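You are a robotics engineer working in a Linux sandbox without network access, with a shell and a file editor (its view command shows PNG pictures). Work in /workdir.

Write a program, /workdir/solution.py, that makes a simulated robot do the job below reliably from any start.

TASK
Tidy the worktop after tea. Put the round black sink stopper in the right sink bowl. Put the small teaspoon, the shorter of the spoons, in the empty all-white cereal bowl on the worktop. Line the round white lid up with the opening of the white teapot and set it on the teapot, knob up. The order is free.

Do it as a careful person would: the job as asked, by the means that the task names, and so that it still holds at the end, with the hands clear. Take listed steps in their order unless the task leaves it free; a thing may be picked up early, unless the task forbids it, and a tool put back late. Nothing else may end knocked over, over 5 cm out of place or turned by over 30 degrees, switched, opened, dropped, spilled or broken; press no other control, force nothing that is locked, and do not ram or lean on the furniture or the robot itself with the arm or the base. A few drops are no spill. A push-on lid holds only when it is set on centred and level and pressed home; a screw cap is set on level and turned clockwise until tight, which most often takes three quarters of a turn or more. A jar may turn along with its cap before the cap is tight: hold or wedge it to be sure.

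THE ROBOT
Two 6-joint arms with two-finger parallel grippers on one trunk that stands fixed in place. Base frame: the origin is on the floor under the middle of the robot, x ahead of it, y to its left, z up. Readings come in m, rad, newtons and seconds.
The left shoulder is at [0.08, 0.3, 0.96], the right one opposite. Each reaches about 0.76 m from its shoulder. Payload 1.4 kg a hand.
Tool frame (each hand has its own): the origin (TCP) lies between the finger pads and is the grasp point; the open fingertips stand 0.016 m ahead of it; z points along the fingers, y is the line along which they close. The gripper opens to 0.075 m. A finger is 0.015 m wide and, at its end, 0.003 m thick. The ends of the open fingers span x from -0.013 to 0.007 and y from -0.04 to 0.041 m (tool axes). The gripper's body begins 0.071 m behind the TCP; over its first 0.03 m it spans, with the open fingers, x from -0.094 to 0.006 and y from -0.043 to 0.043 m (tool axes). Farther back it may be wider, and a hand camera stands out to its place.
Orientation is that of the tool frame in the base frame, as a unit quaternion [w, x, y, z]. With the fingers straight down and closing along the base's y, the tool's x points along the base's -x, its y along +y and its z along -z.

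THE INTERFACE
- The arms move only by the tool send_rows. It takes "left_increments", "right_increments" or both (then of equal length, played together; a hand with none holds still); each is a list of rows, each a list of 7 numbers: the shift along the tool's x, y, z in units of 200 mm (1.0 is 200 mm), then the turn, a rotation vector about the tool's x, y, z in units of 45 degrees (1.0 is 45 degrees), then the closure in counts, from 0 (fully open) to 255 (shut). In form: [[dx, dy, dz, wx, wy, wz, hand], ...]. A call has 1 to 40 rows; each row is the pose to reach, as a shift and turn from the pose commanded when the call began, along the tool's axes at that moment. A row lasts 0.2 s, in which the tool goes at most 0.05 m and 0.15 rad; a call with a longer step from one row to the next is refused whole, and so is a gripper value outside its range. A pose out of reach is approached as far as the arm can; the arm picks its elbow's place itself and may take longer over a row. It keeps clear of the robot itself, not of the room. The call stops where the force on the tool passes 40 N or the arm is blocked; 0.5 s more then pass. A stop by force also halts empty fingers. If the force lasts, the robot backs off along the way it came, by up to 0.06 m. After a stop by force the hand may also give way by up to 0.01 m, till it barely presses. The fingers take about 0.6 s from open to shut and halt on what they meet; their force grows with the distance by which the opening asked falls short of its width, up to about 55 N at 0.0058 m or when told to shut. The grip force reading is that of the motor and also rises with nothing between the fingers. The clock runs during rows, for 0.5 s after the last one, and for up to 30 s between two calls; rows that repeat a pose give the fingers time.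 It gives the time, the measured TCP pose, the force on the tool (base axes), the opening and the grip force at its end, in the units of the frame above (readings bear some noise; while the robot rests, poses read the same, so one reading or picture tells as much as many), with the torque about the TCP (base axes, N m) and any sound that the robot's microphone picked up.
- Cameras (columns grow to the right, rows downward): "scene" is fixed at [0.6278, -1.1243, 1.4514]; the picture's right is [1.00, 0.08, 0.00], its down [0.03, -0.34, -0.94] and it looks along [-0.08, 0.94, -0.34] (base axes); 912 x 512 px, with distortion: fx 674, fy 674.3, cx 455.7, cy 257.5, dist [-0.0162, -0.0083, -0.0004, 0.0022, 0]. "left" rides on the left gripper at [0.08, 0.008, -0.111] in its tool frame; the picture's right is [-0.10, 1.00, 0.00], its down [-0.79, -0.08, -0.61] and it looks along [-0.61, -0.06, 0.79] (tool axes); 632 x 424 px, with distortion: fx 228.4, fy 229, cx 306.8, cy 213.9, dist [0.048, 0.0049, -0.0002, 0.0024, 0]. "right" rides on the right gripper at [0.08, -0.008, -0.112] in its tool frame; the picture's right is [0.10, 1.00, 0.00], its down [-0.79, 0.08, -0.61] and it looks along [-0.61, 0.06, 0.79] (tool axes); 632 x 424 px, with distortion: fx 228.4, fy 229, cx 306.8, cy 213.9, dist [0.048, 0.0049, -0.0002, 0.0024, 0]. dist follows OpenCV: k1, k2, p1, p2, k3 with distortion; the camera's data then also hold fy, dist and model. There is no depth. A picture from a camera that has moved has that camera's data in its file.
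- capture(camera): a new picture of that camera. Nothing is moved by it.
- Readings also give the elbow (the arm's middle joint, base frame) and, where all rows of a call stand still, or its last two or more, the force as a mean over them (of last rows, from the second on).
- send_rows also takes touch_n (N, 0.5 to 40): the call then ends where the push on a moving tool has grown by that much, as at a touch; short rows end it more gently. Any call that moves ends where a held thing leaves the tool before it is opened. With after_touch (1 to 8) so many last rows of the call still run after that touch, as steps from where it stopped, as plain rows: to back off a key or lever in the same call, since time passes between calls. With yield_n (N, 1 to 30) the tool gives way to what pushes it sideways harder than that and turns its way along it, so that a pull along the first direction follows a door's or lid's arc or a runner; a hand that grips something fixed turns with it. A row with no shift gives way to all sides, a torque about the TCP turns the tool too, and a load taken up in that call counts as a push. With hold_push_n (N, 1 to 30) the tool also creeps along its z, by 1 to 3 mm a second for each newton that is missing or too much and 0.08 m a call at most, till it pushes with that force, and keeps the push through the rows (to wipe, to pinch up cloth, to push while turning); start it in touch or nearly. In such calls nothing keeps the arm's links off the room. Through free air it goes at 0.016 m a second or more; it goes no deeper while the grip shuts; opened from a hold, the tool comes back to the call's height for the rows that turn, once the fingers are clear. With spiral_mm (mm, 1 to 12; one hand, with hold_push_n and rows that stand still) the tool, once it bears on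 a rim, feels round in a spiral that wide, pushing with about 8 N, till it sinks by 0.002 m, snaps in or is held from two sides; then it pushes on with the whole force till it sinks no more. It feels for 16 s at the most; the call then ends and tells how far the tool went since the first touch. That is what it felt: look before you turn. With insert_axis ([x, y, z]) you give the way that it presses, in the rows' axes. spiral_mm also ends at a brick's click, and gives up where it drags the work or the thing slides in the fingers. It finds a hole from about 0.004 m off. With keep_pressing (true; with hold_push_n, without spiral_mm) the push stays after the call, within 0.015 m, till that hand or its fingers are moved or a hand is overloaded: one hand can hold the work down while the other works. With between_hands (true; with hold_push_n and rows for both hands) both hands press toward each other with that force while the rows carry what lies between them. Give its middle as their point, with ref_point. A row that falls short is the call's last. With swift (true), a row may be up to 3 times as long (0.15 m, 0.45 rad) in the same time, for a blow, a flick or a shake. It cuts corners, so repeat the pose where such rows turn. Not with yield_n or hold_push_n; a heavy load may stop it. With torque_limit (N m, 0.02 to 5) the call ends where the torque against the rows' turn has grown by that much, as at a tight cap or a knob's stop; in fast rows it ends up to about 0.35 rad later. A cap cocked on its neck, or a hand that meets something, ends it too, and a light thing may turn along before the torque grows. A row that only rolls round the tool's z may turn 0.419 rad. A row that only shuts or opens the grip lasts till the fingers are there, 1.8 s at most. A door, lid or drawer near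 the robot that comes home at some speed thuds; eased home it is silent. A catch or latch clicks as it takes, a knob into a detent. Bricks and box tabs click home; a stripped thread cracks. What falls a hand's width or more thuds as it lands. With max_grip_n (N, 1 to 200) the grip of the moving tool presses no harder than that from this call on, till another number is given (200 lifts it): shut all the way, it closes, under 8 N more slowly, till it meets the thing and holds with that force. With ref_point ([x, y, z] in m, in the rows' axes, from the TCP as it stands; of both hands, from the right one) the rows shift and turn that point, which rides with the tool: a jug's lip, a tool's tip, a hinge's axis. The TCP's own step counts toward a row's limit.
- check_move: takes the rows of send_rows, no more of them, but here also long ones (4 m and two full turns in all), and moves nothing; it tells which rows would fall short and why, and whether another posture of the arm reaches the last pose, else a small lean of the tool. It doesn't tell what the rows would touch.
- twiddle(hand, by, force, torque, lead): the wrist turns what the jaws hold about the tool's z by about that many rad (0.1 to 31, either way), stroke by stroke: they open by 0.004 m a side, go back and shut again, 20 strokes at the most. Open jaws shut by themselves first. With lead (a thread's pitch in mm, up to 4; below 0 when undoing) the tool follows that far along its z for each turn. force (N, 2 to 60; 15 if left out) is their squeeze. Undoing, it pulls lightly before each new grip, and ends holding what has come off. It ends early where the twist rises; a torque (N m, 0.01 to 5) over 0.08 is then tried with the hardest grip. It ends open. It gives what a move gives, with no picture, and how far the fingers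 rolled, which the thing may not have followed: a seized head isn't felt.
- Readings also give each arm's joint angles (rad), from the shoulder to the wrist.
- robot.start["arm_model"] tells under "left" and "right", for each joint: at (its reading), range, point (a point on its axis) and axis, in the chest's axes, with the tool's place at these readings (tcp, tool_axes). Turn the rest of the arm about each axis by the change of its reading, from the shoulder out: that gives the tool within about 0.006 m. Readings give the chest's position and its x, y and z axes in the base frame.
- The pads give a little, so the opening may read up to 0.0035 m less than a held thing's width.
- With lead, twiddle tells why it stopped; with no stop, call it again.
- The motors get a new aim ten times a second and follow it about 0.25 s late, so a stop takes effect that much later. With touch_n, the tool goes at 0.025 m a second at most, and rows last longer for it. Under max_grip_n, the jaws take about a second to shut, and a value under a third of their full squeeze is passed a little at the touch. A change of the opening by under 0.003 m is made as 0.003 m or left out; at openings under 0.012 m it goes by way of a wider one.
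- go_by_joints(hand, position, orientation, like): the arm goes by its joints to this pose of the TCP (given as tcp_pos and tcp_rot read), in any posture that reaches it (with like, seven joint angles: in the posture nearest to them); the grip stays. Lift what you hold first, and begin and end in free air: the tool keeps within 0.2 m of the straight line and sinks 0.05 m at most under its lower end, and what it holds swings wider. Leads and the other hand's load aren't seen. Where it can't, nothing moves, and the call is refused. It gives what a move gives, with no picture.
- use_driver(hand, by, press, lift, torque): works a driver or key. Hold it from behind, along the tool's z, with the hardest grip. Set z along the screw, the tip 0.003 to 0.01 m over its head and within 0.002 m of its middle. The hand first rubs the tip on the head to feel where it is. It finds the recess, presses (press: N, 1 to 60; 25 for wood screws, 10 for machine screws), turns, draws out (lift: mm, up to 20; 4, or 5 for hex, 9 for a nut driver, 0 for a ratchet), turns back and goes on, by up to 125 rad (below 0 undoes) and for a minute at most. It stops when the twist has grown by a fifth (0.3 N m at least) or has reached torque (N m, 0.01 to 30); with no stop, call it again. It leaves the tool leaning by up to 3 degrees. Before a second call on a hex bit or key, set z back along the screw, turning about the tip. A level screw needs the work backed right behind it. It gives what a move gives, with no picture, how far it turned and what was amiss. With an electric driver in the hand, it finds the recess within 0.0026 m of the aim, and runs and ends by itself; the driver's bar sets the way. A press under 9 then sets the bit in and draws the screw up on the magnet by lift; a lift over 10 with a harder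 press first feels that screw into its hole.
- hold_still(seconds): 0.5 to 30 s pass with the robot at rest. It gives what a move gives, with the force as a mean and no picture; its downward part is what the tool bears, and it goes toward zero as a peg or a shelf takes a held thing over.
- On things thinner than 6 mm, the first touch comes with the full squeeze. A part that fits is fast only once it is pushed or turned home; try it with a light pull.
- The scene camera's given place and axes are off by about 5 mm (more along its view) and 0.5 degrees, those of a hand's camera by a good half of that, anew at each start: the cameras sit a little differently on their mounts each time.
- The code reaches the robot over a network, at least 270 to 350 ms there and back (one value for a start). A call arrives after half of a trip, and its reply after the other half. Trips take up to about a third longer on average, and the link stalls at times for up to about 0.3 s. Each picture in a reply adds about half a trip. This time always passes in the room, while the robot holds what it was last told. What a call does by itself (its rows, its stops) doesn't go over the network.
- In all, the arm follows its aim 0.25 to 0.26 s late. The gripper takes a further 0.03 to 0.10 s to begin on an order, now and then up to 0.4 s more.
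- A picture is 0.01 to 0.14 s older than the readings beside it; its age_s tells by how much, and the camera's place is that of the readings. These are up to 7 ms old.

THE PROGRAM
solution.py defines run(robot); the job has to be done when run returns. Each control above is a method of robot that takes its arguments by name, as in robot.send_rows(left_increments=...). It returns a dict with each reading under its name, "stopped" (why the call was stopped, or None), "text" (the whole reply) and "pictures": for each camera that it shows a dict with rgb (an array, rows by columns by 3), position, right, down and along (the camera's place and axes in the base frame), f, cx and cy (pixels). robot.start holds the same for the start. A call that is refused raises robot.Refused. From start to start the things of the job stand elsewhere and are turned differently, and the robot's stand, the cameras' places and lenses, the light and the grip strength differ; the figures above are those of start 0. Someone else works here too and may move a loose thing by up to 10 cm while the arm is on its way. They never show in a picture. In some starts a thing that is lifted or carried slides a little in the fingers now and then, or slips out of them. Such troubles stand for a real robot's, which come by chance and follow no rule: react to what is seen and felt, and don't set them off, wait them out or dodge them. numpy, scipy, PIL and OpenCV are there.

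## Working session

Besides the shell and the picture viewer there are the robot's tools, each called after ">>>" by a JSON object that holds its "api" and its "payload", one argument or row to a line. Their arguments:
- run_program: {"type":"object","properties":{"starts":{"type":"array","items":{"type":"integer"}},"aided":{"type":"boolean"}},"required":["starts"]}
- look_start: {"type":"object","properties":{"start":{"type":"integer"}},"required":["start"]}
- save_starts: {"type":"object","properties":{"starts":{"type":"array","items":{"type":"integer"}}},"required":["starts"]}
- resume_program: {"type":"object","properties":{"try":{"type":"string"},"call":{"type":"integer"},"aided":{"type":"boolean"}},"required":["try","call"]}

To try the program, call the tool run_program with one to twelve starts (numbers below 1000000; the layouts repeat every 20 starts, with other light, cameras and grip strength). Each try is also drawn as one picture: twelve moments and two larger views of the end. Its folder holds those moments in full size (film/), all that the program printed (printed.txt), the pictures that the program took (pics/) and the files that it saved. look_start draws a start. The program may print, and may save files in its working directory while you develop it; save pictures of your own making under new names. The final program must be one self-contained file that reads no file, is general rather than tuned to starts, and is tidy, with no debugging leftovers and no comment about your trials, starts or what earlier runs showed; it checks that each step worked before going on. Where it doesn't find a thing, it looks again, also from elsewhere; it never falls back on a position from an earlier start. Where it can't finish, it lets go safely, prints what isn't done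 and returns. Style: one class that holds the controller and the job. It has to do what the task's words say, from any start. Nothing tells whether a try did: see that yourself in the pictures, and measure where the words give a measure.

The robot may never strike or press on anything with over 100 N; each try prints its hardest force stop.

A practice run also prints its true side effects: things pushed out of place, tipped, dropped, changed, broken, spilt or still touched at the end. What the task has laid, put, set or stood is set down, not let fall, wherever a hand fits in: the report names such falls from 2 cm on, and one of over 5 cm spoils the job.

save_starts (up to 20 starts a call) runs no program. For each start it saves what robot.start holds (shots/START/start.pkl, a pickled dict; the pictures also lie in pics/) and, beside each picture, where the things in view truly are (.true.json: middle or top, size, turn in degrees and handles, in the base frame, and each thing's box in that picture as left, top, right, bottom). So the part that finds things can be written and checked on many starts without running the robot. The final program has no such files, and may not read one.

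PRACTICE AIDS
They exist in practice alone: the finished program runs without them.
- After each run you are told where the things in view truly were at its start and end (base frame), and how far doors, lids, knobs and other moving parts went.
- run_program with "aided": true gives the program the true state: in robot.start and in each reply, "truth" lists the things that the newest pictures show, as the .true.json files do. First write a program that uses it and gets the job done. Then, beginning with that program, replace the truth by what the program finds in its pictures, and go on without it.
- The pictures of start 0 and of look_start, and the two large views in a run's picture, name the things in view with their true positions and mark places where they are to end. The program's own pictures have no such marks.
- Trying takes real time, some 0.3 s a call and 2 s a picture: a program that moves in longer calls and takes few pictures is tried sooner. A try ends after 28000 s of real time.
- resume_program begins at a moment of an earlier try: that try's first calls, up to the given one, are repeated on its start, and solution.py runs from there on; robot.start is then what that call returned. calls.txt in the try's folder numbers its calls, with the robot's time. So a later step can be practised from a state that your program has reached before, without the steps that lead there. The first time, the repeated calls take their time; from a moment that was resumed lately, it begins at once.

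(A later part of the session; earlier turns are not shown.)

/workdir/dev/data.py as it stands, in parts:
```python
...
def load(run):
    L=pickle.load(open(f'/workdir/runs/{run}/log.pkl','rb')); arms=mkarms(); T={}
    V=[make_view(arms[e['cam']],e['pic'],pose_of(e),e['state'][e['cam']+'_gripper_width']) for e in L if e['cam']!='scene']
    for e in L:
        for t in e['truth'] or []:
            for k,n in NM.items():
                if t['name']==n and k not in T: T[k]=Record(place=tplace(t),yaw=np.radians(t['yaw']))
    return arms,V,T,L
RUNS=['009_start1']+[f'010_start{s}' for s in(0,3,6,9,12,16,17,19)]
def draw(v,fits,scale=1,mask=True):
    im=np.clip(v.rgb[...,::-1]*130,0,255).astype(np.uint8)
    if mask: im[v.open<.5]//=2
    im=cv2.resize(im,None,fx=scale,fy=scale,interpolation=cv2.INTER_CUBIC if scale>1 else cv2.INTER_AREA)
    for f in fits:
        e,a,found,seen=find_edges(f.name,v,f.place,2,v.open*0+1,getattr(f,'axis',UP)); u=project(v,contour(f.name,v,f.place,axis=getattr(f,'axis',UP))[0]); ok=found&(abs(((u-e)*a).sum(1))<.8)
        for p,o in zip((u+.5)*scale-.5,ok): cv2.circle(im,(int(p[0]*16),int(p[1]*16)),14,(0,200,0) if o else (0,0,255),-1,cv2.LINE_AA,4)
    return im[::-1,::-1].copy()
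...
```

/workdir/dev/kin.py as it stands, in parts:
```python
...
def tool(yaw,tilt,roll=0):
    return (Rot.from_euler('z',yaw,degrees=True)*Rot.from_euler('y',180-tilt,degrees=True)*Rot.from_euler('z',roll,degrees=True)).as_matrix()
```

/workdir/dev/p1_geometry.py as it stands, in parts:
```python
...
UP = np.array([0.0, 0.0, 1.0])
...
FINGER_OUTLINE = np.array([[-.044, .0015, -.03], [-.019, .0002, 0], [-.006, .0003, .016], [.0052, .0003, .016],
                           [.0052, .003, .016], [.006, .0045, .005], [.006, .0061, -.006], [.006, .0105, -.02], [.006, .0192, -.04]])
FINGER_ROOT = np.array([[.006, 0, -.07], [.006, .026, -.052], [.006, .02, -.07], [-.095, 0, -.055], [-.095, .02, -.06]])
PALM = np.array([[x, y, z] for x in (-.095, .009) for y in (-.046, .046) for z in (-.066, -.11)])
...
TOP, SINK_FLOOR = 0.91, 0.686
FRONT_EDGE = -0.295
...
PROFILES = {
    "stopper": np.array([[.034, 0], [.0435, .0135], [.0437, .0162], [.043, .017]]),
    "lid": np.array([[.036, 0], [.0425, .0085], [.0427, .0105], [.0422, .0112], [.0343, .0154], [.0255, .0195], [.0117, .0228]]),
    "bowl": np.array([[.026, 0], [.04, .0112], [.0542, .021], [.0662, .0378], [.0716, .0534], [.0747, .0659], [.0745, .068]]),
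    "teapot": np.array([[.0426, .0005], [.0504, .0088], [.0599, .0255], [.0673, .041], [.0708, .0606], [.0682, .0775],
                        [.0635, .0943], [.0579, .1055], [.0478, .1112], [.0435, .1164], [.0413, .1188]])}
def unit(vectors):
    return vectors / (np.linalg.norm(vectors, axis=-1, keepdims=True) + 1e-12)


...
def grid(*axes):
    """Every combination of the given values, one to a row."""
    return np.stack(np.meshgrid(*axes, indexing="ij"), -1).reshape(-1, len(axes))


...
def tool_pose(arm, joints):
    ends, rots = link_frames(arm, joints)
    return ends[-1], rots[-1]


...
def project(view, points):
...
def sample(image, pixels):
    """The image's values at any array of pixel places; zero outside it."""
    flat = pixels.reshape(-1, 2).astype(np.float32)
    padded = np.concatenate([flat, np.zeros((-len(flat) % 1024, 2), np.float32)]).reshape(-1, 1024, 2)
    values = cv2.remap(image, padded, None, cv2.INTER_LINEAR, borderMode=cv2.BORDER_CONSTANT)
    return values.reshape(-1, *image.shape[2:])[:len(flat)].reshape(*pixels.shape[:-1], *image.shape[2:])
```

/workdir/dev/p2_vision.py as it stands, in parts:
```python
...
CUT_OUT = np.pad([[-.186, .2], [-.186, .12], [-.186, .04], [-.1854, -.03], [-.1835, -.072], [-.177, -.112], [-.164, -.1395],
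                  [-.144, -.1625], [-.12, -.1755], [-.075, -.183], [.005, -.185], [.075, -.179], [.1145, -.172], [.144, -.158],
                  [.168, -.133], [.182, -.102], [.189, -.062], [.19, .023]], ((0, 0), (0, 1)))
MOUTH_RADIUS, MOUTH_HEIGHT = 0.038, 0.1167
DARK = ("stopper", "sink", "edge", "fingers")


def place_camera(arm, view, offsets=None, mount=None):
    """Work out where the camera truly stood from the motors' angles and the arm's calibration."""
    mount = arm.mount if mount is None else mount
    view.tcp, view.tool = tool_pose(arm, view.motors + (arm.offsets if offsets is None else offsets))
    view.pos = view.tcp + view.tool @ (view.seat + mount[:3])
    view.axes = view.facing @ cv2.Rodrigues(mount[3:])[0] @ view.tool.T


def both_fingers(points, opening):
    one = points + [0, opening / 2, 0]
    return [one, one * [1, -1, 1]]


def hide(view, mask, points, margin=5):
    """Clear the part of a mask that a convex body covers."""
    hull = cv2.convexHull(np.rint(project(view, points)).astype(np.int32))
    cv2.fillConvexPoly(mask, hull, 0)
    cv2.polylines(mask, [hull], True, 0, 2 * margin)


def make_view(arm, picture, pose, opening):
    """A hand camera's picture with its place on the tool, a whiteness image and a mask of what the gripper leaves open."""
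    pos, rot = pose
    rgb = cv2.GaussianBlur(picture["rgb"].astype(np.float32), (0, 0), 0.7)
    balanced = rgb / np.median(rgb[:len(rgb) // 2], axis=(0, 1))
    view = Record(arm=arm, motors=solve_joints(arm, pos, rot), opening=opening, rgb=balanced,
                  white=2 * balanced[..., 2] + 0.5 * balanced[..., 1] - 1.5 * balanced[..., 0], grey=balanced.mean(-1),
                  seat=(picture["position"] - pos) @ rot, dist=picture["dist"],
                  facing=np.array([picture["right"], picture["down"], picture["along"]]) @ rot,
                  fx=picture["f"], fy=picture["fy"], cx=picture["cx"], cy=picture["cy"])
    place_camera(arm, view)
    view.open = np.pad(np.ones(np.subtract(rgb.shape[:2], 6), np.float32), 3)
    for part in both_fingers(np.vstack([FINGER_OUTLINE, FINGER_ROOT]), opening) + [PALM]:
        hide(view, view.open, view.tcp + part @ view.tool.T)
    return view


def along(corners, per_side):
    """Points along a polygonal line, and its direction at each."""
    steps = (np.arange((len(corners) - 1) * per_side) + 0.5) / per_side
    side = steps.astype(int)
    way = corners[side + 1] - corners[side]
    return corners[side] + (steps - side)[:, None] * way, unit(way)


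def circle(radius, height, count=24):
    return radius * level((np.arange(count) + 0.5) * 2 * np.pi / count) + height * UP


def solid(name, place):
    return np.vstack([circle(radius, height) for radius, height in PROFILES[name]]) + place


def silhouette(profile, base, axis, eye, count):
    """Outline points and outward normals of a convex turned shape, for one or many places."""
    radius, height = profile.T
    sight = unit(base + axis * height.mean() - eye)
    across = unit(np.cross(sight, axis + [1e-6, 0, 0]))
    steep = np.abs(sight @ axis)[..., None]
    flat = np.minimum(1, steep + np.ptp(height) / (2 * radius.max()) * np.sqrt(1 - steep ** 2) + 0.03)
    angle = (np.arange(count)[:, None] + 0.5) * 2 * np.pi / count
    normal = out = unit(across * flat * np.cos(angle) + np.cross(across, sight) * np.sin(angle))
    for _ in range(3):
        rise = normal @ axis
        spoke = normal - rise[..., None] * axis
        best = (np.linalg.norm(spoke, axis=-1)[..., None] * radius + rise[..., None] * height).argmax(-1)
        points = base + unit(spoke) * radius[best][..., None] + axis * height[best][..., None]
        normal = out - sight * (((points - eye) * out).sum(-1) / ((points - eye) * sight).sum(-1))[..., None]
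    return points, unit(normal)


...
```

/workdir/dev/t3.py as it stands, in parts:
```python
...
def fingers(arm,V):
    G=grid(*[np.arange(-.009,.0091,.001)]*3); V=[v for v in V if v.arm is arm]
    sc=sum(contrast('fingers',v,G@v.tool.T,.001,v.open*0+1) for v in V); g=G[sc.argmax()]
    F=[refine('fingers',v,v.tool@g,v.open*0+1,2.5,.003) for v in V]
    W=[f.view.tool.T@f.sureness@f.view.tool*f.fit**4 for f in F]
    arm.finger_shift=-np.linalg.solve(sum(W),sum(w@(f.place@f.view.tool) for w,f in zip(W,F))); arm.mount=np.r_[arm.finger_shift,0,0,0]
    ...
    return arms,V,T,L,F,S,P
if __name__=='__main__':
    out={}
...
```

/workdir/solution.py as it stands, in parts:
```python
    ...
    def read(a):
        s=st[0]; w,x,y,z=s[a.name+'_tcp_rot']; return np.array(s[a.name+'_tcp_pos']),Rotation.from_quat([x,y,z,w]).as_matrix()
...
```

View /workdir/dev/m.png

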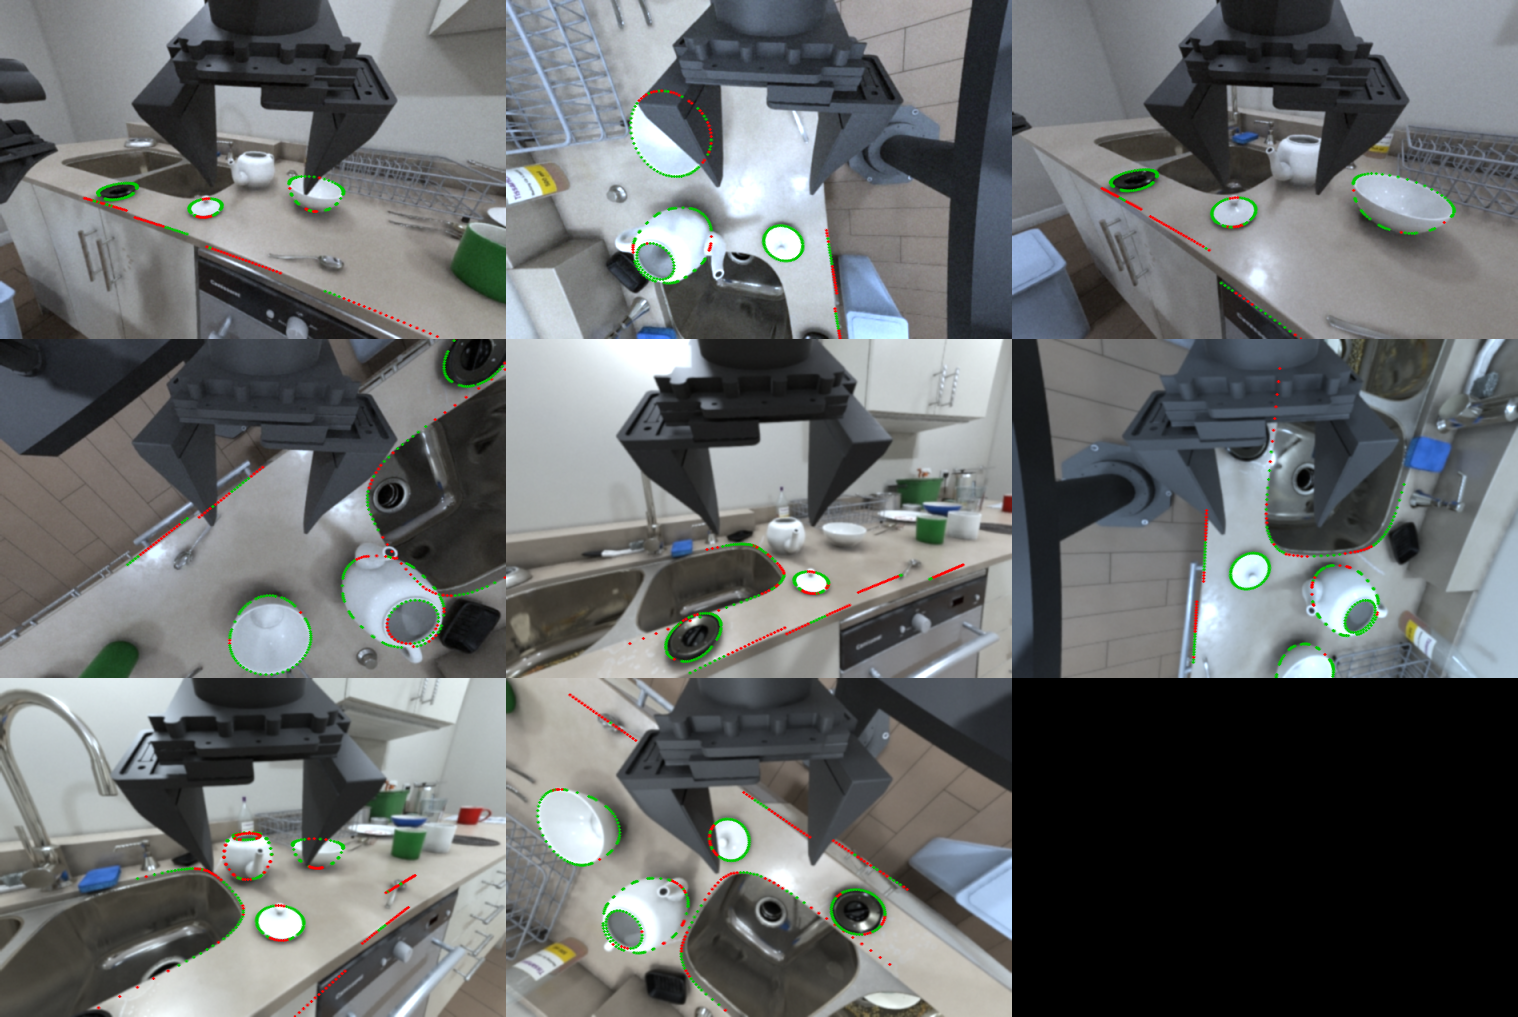

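```bash
cd /workdir; python3 - <<'E'
s=open('dev/p2_vision.py').read()
a=s.index('def silhouette(')
s=s[:a].replace('DARK = ("stopper", "sink", "edge", "fingers")','DARK = ("stopper", "sink", "worktop", "fingers")\nUPRIGHT = np.eye(3)')+'''def silhouette(profile, eye, count):
    """Outline points and outward normals of a convex turned shape, seen from one or many places in its own frame."""
    radius, height = profile.T
    sight = unit(UP * height.mean() - eye)
    across = unit(np.cross(sight, UP + [1e-6, 0, 0]))
    steep = np.abs(sight[..., 2:])
    flat = np.minimum(1, steep + np.ptp(height) / (2 * radius.max()) * np.sqrt(1 - steep ** 2) + 0.03)
    angle = (np.arange(count)[:, None] + 0.5) * 2 * np.pi / count
    normal = out = unit(across * flat * np.cos(angle) + np.cross(across, sight) * np.sin(angle))
    for _ in range(3):
        spoke = normal * [1, 1, 0]
        best = (np.linalg.norm(spoke, axis=-1, keepdims=True) * radius + normal[..., 2:] * height).argmax(-1)[..., None]
        points = unit(spoke) * radius[best] + UP * height[best]
        normal = out - sight * (((points - eye) * out).sum(-1) / ((points - eye) * sight).sum(-1))[..., None]
    return points, unit(normal)


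def contour(name, view, place, rot=UPRIGHT, count=72):
    """Points on the edges that a thing shows to the camera, with the way to each edge's darker side."""
    place = place[..., None, :]
    eye = (view.pos - place) @ rot
    if name == "fingers":
        (points, ways), (others, other_ways) = (along(side, 4) for side in both_fingers(FINGER_OUTLINE, view.opening))
        points = np.vstack([points, others])
        darker = unit(np.cross(points - eye, np.vstack([ways, -other_ways])))
    elif name in ("sink", "worktop"):
        lines = [along(CUT_OUT, count // 16), along(np.array([[FRONT_EDGE, -.72, 0], [FRONT_EDGE, .2, 0]]), count)]
        points, ways = lines[0] if name == "sink" else np.concatenate(lines, 1)
        darker = np.cross(UP, ways)
    else:
        points, darker = silhouette(PROFILES[name], eye, count)
        darker = -darker if name in DARK else darker
        if name == "teapot" and view.pos[2] > TOP + MOUTH_HEIGHT + 0.06:
            half = np.zeros_like(points[..., ::2, :])
            points = np.concatenate([points, half + circle(MOUTH_RADIUS, MOUTH_HEIGHT, count // 2)], -2)
            darker = np.concatenate([darker, half - circle(1, 0, count // 2)], -2)
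    back = np.swapaxes(rot, -1, -2)
    return place + points @ back, darker @ back


def brightness(name, view):
    return view.grey if name in DARK else view.white


def contrast(name, view, mask, width, place, rot=UPRIGHT):
    """How well the contour parts bright from dark, -1 to 1 at each point that is in sight; and which those are."""
    points, darker = contour(name, view, place, rot, 32)
    pixels = project(view, np.stack([points - width * darker, points + width * darker]))
    bright, dark = sample(brightness(name, view), pixels)
    seen = sample(mask, pixels).min(0) > 0.99
    return seen * np.tanh((bright - dark) / (0.06 * (abs(bright) + abs(dark)) + 0.02)), seen


def find_edges(name, view, mask, reach, place, rot):
    """The nearest clear edge across each contour point: its pixel, the way across it, whether found, whether in sight."""
    points, darker = contour(name, view, place, rot)
    pixels = project(view, points)
    tangent = unit(project(view, points + 1e-3 * unit(np.cross(darker, points - view.pos))) - pixels)
    across = tangent[:, ::-1] * [1, -1]
    across *= np.sign(((project(view, points + 1e-3 * darker) - pixels) * across).sum(-1))[:, None]
    steps = np.arange(-reach - 1, reach + 1.01, 0.25)
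    line = pixels[:, None] + steps[:, None] * across[:, None]
    values = np.mean([sample(brightness(name, view), line + shift * tangent[:, None]) for shift in (-1, 0, 1)], 0)
    drop = (values[:, :-8] - values[:, 8:]) / (abs(values[:, :-8]) + abs(values[:, 8:]) + 0.2).mean(1, keepdims=True)
    best = (drop / (1 + (steps[4:-4] / (1.5 * reach)) ** 2)).argmax(1)
    rows = np.arange(len(best))
    near = np.clip(best[:, None] + np.arange(-3, 4), 0, drop.shape[1] - 1)
    best = near[rows, drop[rows[:, None], near].argmax(1)]
    seen = (sample(mask, line) > 0.99).all(1)
    found = seen & (drop[rows, best] > 0.01) & (best > 0) & (best < drop.shape[1] - 1)
    return line[rows, best + 4], across, found, seen


def refine(name, view, mask, place, rot=UPRIGHT, reach=6, shift=0.03, turn=0.01):
    """Fit a thing's contour to the picture's edges, letting it shift and turn by about so much."""
    prior = np.diag(np.repeat([shift, turn], 3) ** -2.0)
    change = np.zeros(6)
    for reach in np.geomspace(reach, 2, 4):
        turned = Rotation.from_rotvec(change[3:]).as_matrix() @ rot
        edges, across, found, seen = find_edges(name, view, mask, reach, place + change[:3], turned)
        weights = found / 0.5 ** 2
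        for _ in range(4):
            trials = change + 2e-4 * np.eye(7, 6, -1)
            points = contour(name, view, place + trials[:, :3], Rotation.from_rotvec(trials[:, 3:]).as_matrix() @ rot)[0]
            misses = ((project(view, points) - edges) * across).sum(-1)
            slope = (misses[1:] - misses[0]) / 2e-4
            sureness = (slope * weights) @ slope.T
            step = -np.linalg.solve(sureness + prior, (slope * weights) @ misses[0] + prior @ change)
            change, miss = change + step, misses[0] + step @ slope
            weights = found / 0.5 ** 2 / (1 + (miss / (0.25 * reach)) ** 2)
    place, rot = place + change[:3], Rotation.from_rotvec(change[3:]).as_matrix() @ rot
    parted, tested = contrast(name, view, mask, 0.001 if name == "fingers" else 0.004, place, rot)
    quality = (found & (abs(miss) < 0.8)).sum() / max(seen.sum(), 1) * parted.sum() / max(tested.sum(), 1)
    return Record(name=name, view=view, eye=view.pos, axes=view.axes, place=place, rot=rot, sureness=sureness,
                  seen=seen.mean(), quality=quality, worth=quality * np.sqrt(seen.mean()))


def detect(name, view, mask, places, width, rot=UPRIGHT, turn=0.01):
    """The best fit of a thing among candidate places that lie about a width apart, or None if none is good."""
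    if name in PROFILES:
        pixels = project(view, places + rot @ UP * PROFILES[name][:, 1].mean())
        places = places[((pixels > 0) & (pixels < mask.shape[::-1])).all(1)]
    if not len(places):
        return None
    scores = np.concatenate([contrast(name, view, mask, width, part, rot)[0].mean(-1)
                             for part in np.array_split(places, len(places) // 3000 + 1)])
    fits = []
    while len(fits) < 3 and scores.max() > 0.1:
        place = places[scores.argmax()]
        reach = np.clip(1.2 * width * view.fx / np.linalg.norm(place - view.pos), 3, 10)
        fits.append(refine(name, view, mask, place, rot, reach, turn=turn))
        scores[np.linalg.norm(places - place, axis=1) < 3 * width] = -1
    good = [fit for fit in fits if fit.seen > (0.2 if name == "worktop" else 0.4) and fit.quality > 0.38
            and np.linalg.norm(places - fit.place, axis=1).min() < 0.012 + 2 * width]
    return max(good, key=lambda fit: fit.worth, default=None)


def true_place(fit):
    """Where a fit lies under the present calibration."""
    return fit.view.pos + (fit.place - fit.eye) @ fit.axes.T @ fit.view.axes


def calibrate(arms, sightings):
    """Find the joint offsets and camera mounts with which all sightings of a thing meet, upright on the worktop."""
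    keys = list(dict.fromkeys(fit.key for fit in sightings))
    views = list({id(fit.view): fit.view for fit in sightings}.values())
    which = [keys.index(fit.key) for fit in sightings]
    eye, axes, place, rot, sureness = (np.array([vars(fit)[field] for fit in sightings])
                                       for field in ("eye", "axes", "place", "rot", "sureness"))
    spread = 2 * np.linalg.inv(sureness + 4 * np.eye(6)) + np.diag([0, 0, 0, 1, 1, 1]) * 0.006 ** 2
    ray = place - eye
    spread[:, :3, :3] += (0.012 ** 2 * ray[:, :, None] * ray[:, None]
                          + (0.0007 + 0.002 * np.linalg.norm(ray, axis=1))[:, None, None] ** 2 * np.eye(3))
    weights = np.linalg.inv(np.linalg.cholesky(spread))
    doubt = np.r_[np.radians([1.5, 1.5, 2, 2.5, 2.5, 3]), [0.0015] * 3, np.radians([0.4] * 3)]
    usual = np.array([np.r_[np.zeros(6), arm.finger_shift, np.zeros(3)] for arm in arms])

    def landmarks(values):
        return np.c_[values[24:].reshape(-1, 2) / 100, np.full(len(keys), TOP)]

    def misses(values, softness):
        for arm, own in zip(arms, usual + values[:24].reshape(2, 12) * doubt):
            arm.offsets, arm.mount = own[:6], own[6:]
        for view in views:
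            place_camera(view)
        back = axes.transpose(0, 2, 1) @ [fit.view.axes for fit in sightings]
        rays = landmarks(values)[which] - [fit.view.pos for fit in sightings]
        skew = back @ rot.transpose(0, 2, 1)
        errors = np.c_[(back @ rays[..., None])[..., 0] - ray, (skew - skew.transpose(0, 2, 1))[:, [2, 0, 1], [1, 2, 0]] / 2]
        errors = (weights @ errors[..., None])[..., 0]
        size = (errors ** 2).sum(1, keepdims=True) / softness ** 2 + 1e-9
        return np.r_[values[:24], (errors * np.sqrt(np.log1p(size) / size)).ravel()]

    spots = np.array([np.median([true_place(fit) for fit in sightings if fit.key == key], 0) for key in keys])
    values = np.r_[(([np.r_[arm.offsets, arm.mount] for arm in arms] - usual) / doubt).ravel(), 100 * spots[:, :2].ravel()]
    for softness in (8, 2.5):
        values = least_squares(misses, values, method="lm", xtol=1e-4, ftol=1e-4, args=(softness,)).x
    misses(values, softness)
    return dict(zip(keys, landmarks(values)))


def find_mount(arm, views):
    """How far the camera sits from its given place, going by where it sees its own fingers."""
    shifts = grid(*[np.arange(-0.009, 0.0091, 0.001)] * 3)
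    whole = np.ones_like(views[0].open)
    scores = sum(contrast("fingers", view, whole, 0.001, view.tcp + shifts @ view.tool.T, view.tool)[0].sum(-1) for view in views)
    fits = [refine("fingers", view, whole, view.tcp + view.tool @ shifts[scores.argmax()], view.tool, 2.5, 0.003, 1e-5) for view in views]
    weights = [fit.rot.T @ fit.sureness[:3, :3] @ fit.rot * fit.quality ** 4 + np.eye(3) for fit in fits]
    arm.finger_shift = np.linalg.solve(sum(weights), sum(w @ ((fit.view.tcp - fit.place) @ fit.rot) for w, fit in zip(weights, fits)))
    arm.mount = np.r_[arm.finger_shift, np.zeros(3)]
'''
s=s.replace('''def place_camera(arm, view, offsets=None, mount=None):
    """Work out where the camera truly stood from the motors' angles and the arm's calibration."""
    mount = arm.mount if mount is None else mount
    view.tcp, view.tool = tool_pose(arm, view.motors + (arm.offsets if offsets is None else offsets))
    view.pos = view.tcp + view.tool @ (view.seat + mount[:3])
    view.axes = view.facing @ cv2.Rodrigues(mount[3:])[0] @ view.tool.T
''','''def place_camera(view):
    """Work out where the camera truly stood from the motors' angles and the arm's calibration."""
    arm = view.arm
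    view.tcp, view.tool = tool_pose(arm, view.motors + arm.offsets)
    view.pos = view.tcp + view.tool @ (view.seat + arm.mount[:3])
    view.axes = view.facing @ cv2.Rodrigues(arm.mount[3:])[0] @ view.tool.T
''')
s=s.replace('''    place_camera(arm, view)
    view.open = np.pad(np.ones(np.subtract(rgb.shape[:2], 6), np.float32), 3)
    for part in both_fingers(np.vstack([FINGER_OUTLINE, FINGER_ROOT]), opening) + [PALM]:
        hide(view, view.open, view.tcp + part @ view.tool.T)
    return view
''','''    place_camera(view)
    return view


def open_part(view, bodies=()):
    """A mask of what the gripper and the given bodies leave in sight."""
    mask = np.pad(np.ones(np.subtract(view.grey.shape, 6), np.float32), 3)
    gripper = both_fingers(np.vstack([FINGER_OUTLINE, FINGER_ROOT]), view.opening) + [PALM]
    for points in [view.tcp + part @ view.tool.T for part in gripper] + list(bodies):
        hull = cv2.convexHull(np.rint(project(view, points)).astype(np.int32))
        cv2.fillConvexPoly(mask, hull, 0)
        cv2.polylines(mask, [hull], True, 0, 6)
    return mask
''')
a=s.index('def hide('); b=s.index('def make_view'); s=s[:a]+s[b:]
s=s.replace("whole = np.ones_like(views[0].open)","whole = np.ones_like(views[0].grey)").replace(", a whiteness image and a mask of what the gripper leaves open.",", as a grey image and as one that sets white off from beige.")
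open('dev/p2_vision.py','w').write(s)
s=open('dev/data.py').read()
s=s.replace("if mask: im[v.open<.5]//=2","if mask: im[open_part(v)<.5]//=2").replace("e,a,found,seen=find_edges(f.name,v,f.place,2,v.open*0+1,getattr(f,'axis',UP)); u=project(v,contour(f.name,v,f.place,axis=getattr(f,'axis',UP))[0])","pl=true_place(f); rot=v.axes.T@f.axes@f.rot; e,a,found,seen=find_edges(f.name,v,v.grey*0+1,2,pl,rot); u=project(v,contour(f.name,v,pl,rot)[0])")
open('dev/data.py','w').write(s)
E
cat > dev/t7.py <<'E'
from data import *
TH=('teapot','bowl','lid','stopper')
def first(arms,V):
    for a in arms.values(): find_mount(a,[v for v in V if v.arm is a])
    F=[]
    for v in V:
        place_camera(v); bodies=[]
        H=TOP+np.array([-.025,0,.025])
        for n in TH+('sink',):
            P=grid(np.arange(.55,.8,.01),np.arange(.1,.42,.01),H) if n=='sink' else grid(np.arange(.3,.84,.01),np.arange(-.46,.45,.01),H)
            f=detect(n,v,open_part(v,bodies),P,.008,turn=.05)
            if f and (n!='teapot' or f.quality>.5):
                f.key=n; F.append(f)
                if n!='sink': bodies.append(solid(n,f.place))
    return F
if __name__=='__main__':
  for run in sys.argv[1:] or RUNS:
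    arms,V,T,L=load(run); t0=time.time(); F=first(arms,V); print(run,round(time.time()-t0))
    for n in TH+('sink',):
        print('   ',n[:3],' '.join(f'{[id(v) for v in V].index(id(f.view))}:{"" if np.linalg.norm(f.place-T[n].place)<.08 else "X"}{np.linalg.norm(f.place-T[n].place)*1e3:.0f}/{f.quality*100:.0f}' for f in F if f.name==n))
E
export OMP_NUM_THREADS=1; python3 dev/t7.py
```

```text
009_start1 11
    tea 1:8/80 3:24/74 5:17/74 6:48/57 7:30/76
    bow 0:16/95 2:10/98 3:10/55 4:46/88 6:X126/44
    lid 0:25/94 1:6/100 2:19/97 3:20/100 4:31/79 5:11/47 6:24/92
    sto 0:40/97 2:32/94 6:X507/65
    sin 0:52/69 1:16/94 2:44/53 3:33/87 4:37/69 5:27/99 6:32/61 7:29/100
010_start0 10
    tea 1:9/83 3:15/77 5:10/89 6:12/56 7:10/74
    bow 0:9/83 1:12/100 2:14/97 3:7/97 4:X179/41 7:17/96
    lid 0:15/86 1:14/100 2:11/99 4:2/84 5:9/69 6:3/100 7:X249/42
    sto 0:34/99 2:27/97 3:X627/41 4:X251/67
    sin 0:X97/45 1:21/64 2:32/47 4:39/88 5:42/71 6:79/56 7:34/89
010_start3 10
    tea 1:3/89 2:32/51 3:12/73 5:9/85 7:12/77
    bow 0:4/95 2:4/95 3:11/99 4:68/66 6:X273/46
    lid 0:22/82 1:13/100 2:17/90 4:5/97 5:3/100 6:5/100
    sto 0:31/99 1:X217/46 2:26/93 3:X720/42 5:X450/47 6:X570/53 7:X558/38
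    sin 0:44/61 1:20/45 2:40/45 3:20/93 4:11/83 5:10/100 6:20/62 7:8/93
010_start6 11
    tea 1:8/86 3:28/69 5:37/83 7:41/77
    bow 0:41/59 2:15/92 3:18/100 4:X200/71 7:45/52
    lid 0:29/83 1:5/100 2:20/93 4:51/83 5:17/100 6:34/90
    sto 0:41/96 2:32/100 4:X331/92 5:X494/40 6:X362/39 7:35/59
    sin 1:32/84 2:30/45 3:48/42 7:30/82
010_start9 11
    tea 1:3/81 2:3/53 3:5/78 4:64/54 5:2/82 7:21/86
    bow 0:6/96 2:5/98 3:7/100 4:77/76 6:X291/39
    lid 0:6/99 2:X555/42 4:78/63 6:6/74 7:X666/40
    sto 0:7/100 1:8/91 2:6/99 4:X342/99 5:13/72 6:X298/71
    sin 0:21/51 1:10/87 2:42/88 4:24/65 5:16/93 6:35/50 7:20/88
010_start12 10
    tea 1:19/77 2:36/53 3:33/67 5:15/79 7:19/90
    bow 0:33/92 1:16/97 2:20/96 3:22/100 4:X85/69 6:X276/48 7:24/98
    lid 0:39/81 1:12/100 2:31/85 4:18/100 5:X560/42 7:X212/39
    sto 0:50/88 3:X766/39 4:X447/67 5:X511/39 6:X343/44 7:12/94
    sin 0:X90/87 2:57/78 3:58/69 4:X99/78 5:17/82 6:44/94 7:26/96
010_start16 10
    tea 1:9/87 2:12/52 3:6/89 5:4/88 6:10/55 7:10/93
    bow 0:13/91 1:9/85 2:9/97 3:8/97 4:13/69 6:5/81 7:9/91
    lid 0:14/84 1:7/100 2:11/100 4:9/85 5:5/99 6:4/100
    sto 0:17/91 1:X451/43 2:X92/42 3:X395/43 4:X280/58 5:X394/51 6:X651/39 7:X404/38
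    sin 0:65/91 1:23/87 2:22/70 4:44/42 5:9/96 6:23/62 7:36/98
010_start17 10
    tea 1:6/92 3:11/78 4:69/54 5:18/82 6:17/61 7:9/88
    bow 0:12/92 2:9/96 3:10/100 4:X518/64 7:23/89
    lid 0:13/88 1:3/100 2:10/100 3:10/86 4:24/83 5:30/49 6:18/94
    sto 0:19/79 1:7/79 2:14/73 4:X478/50 5:8/91 6:12/82 7:12/89
    sin 4:X98/71 5:19/93 6:24/94 7:52/92
010_start19 10
    tea 1:13/86 3:27/77 5:3/86 6:5/64 7:3/60
    bow 0:54/68 1:19/95 3:25/99 4:X205/38 5:5/98 6:X104/74 7:8/98
    lid 0:22/81 1:8/100 2:17/85 4:5/93 5:3/100 6:4/100 7:3/100
    sto 0:20/92 2:24/71 3:X708/40 4:X777/52 6:X704/38 7:4/99
    sin 1:11/88 2:34/45 4:58/83 5:34/96 6:29/80 7:38/77
```

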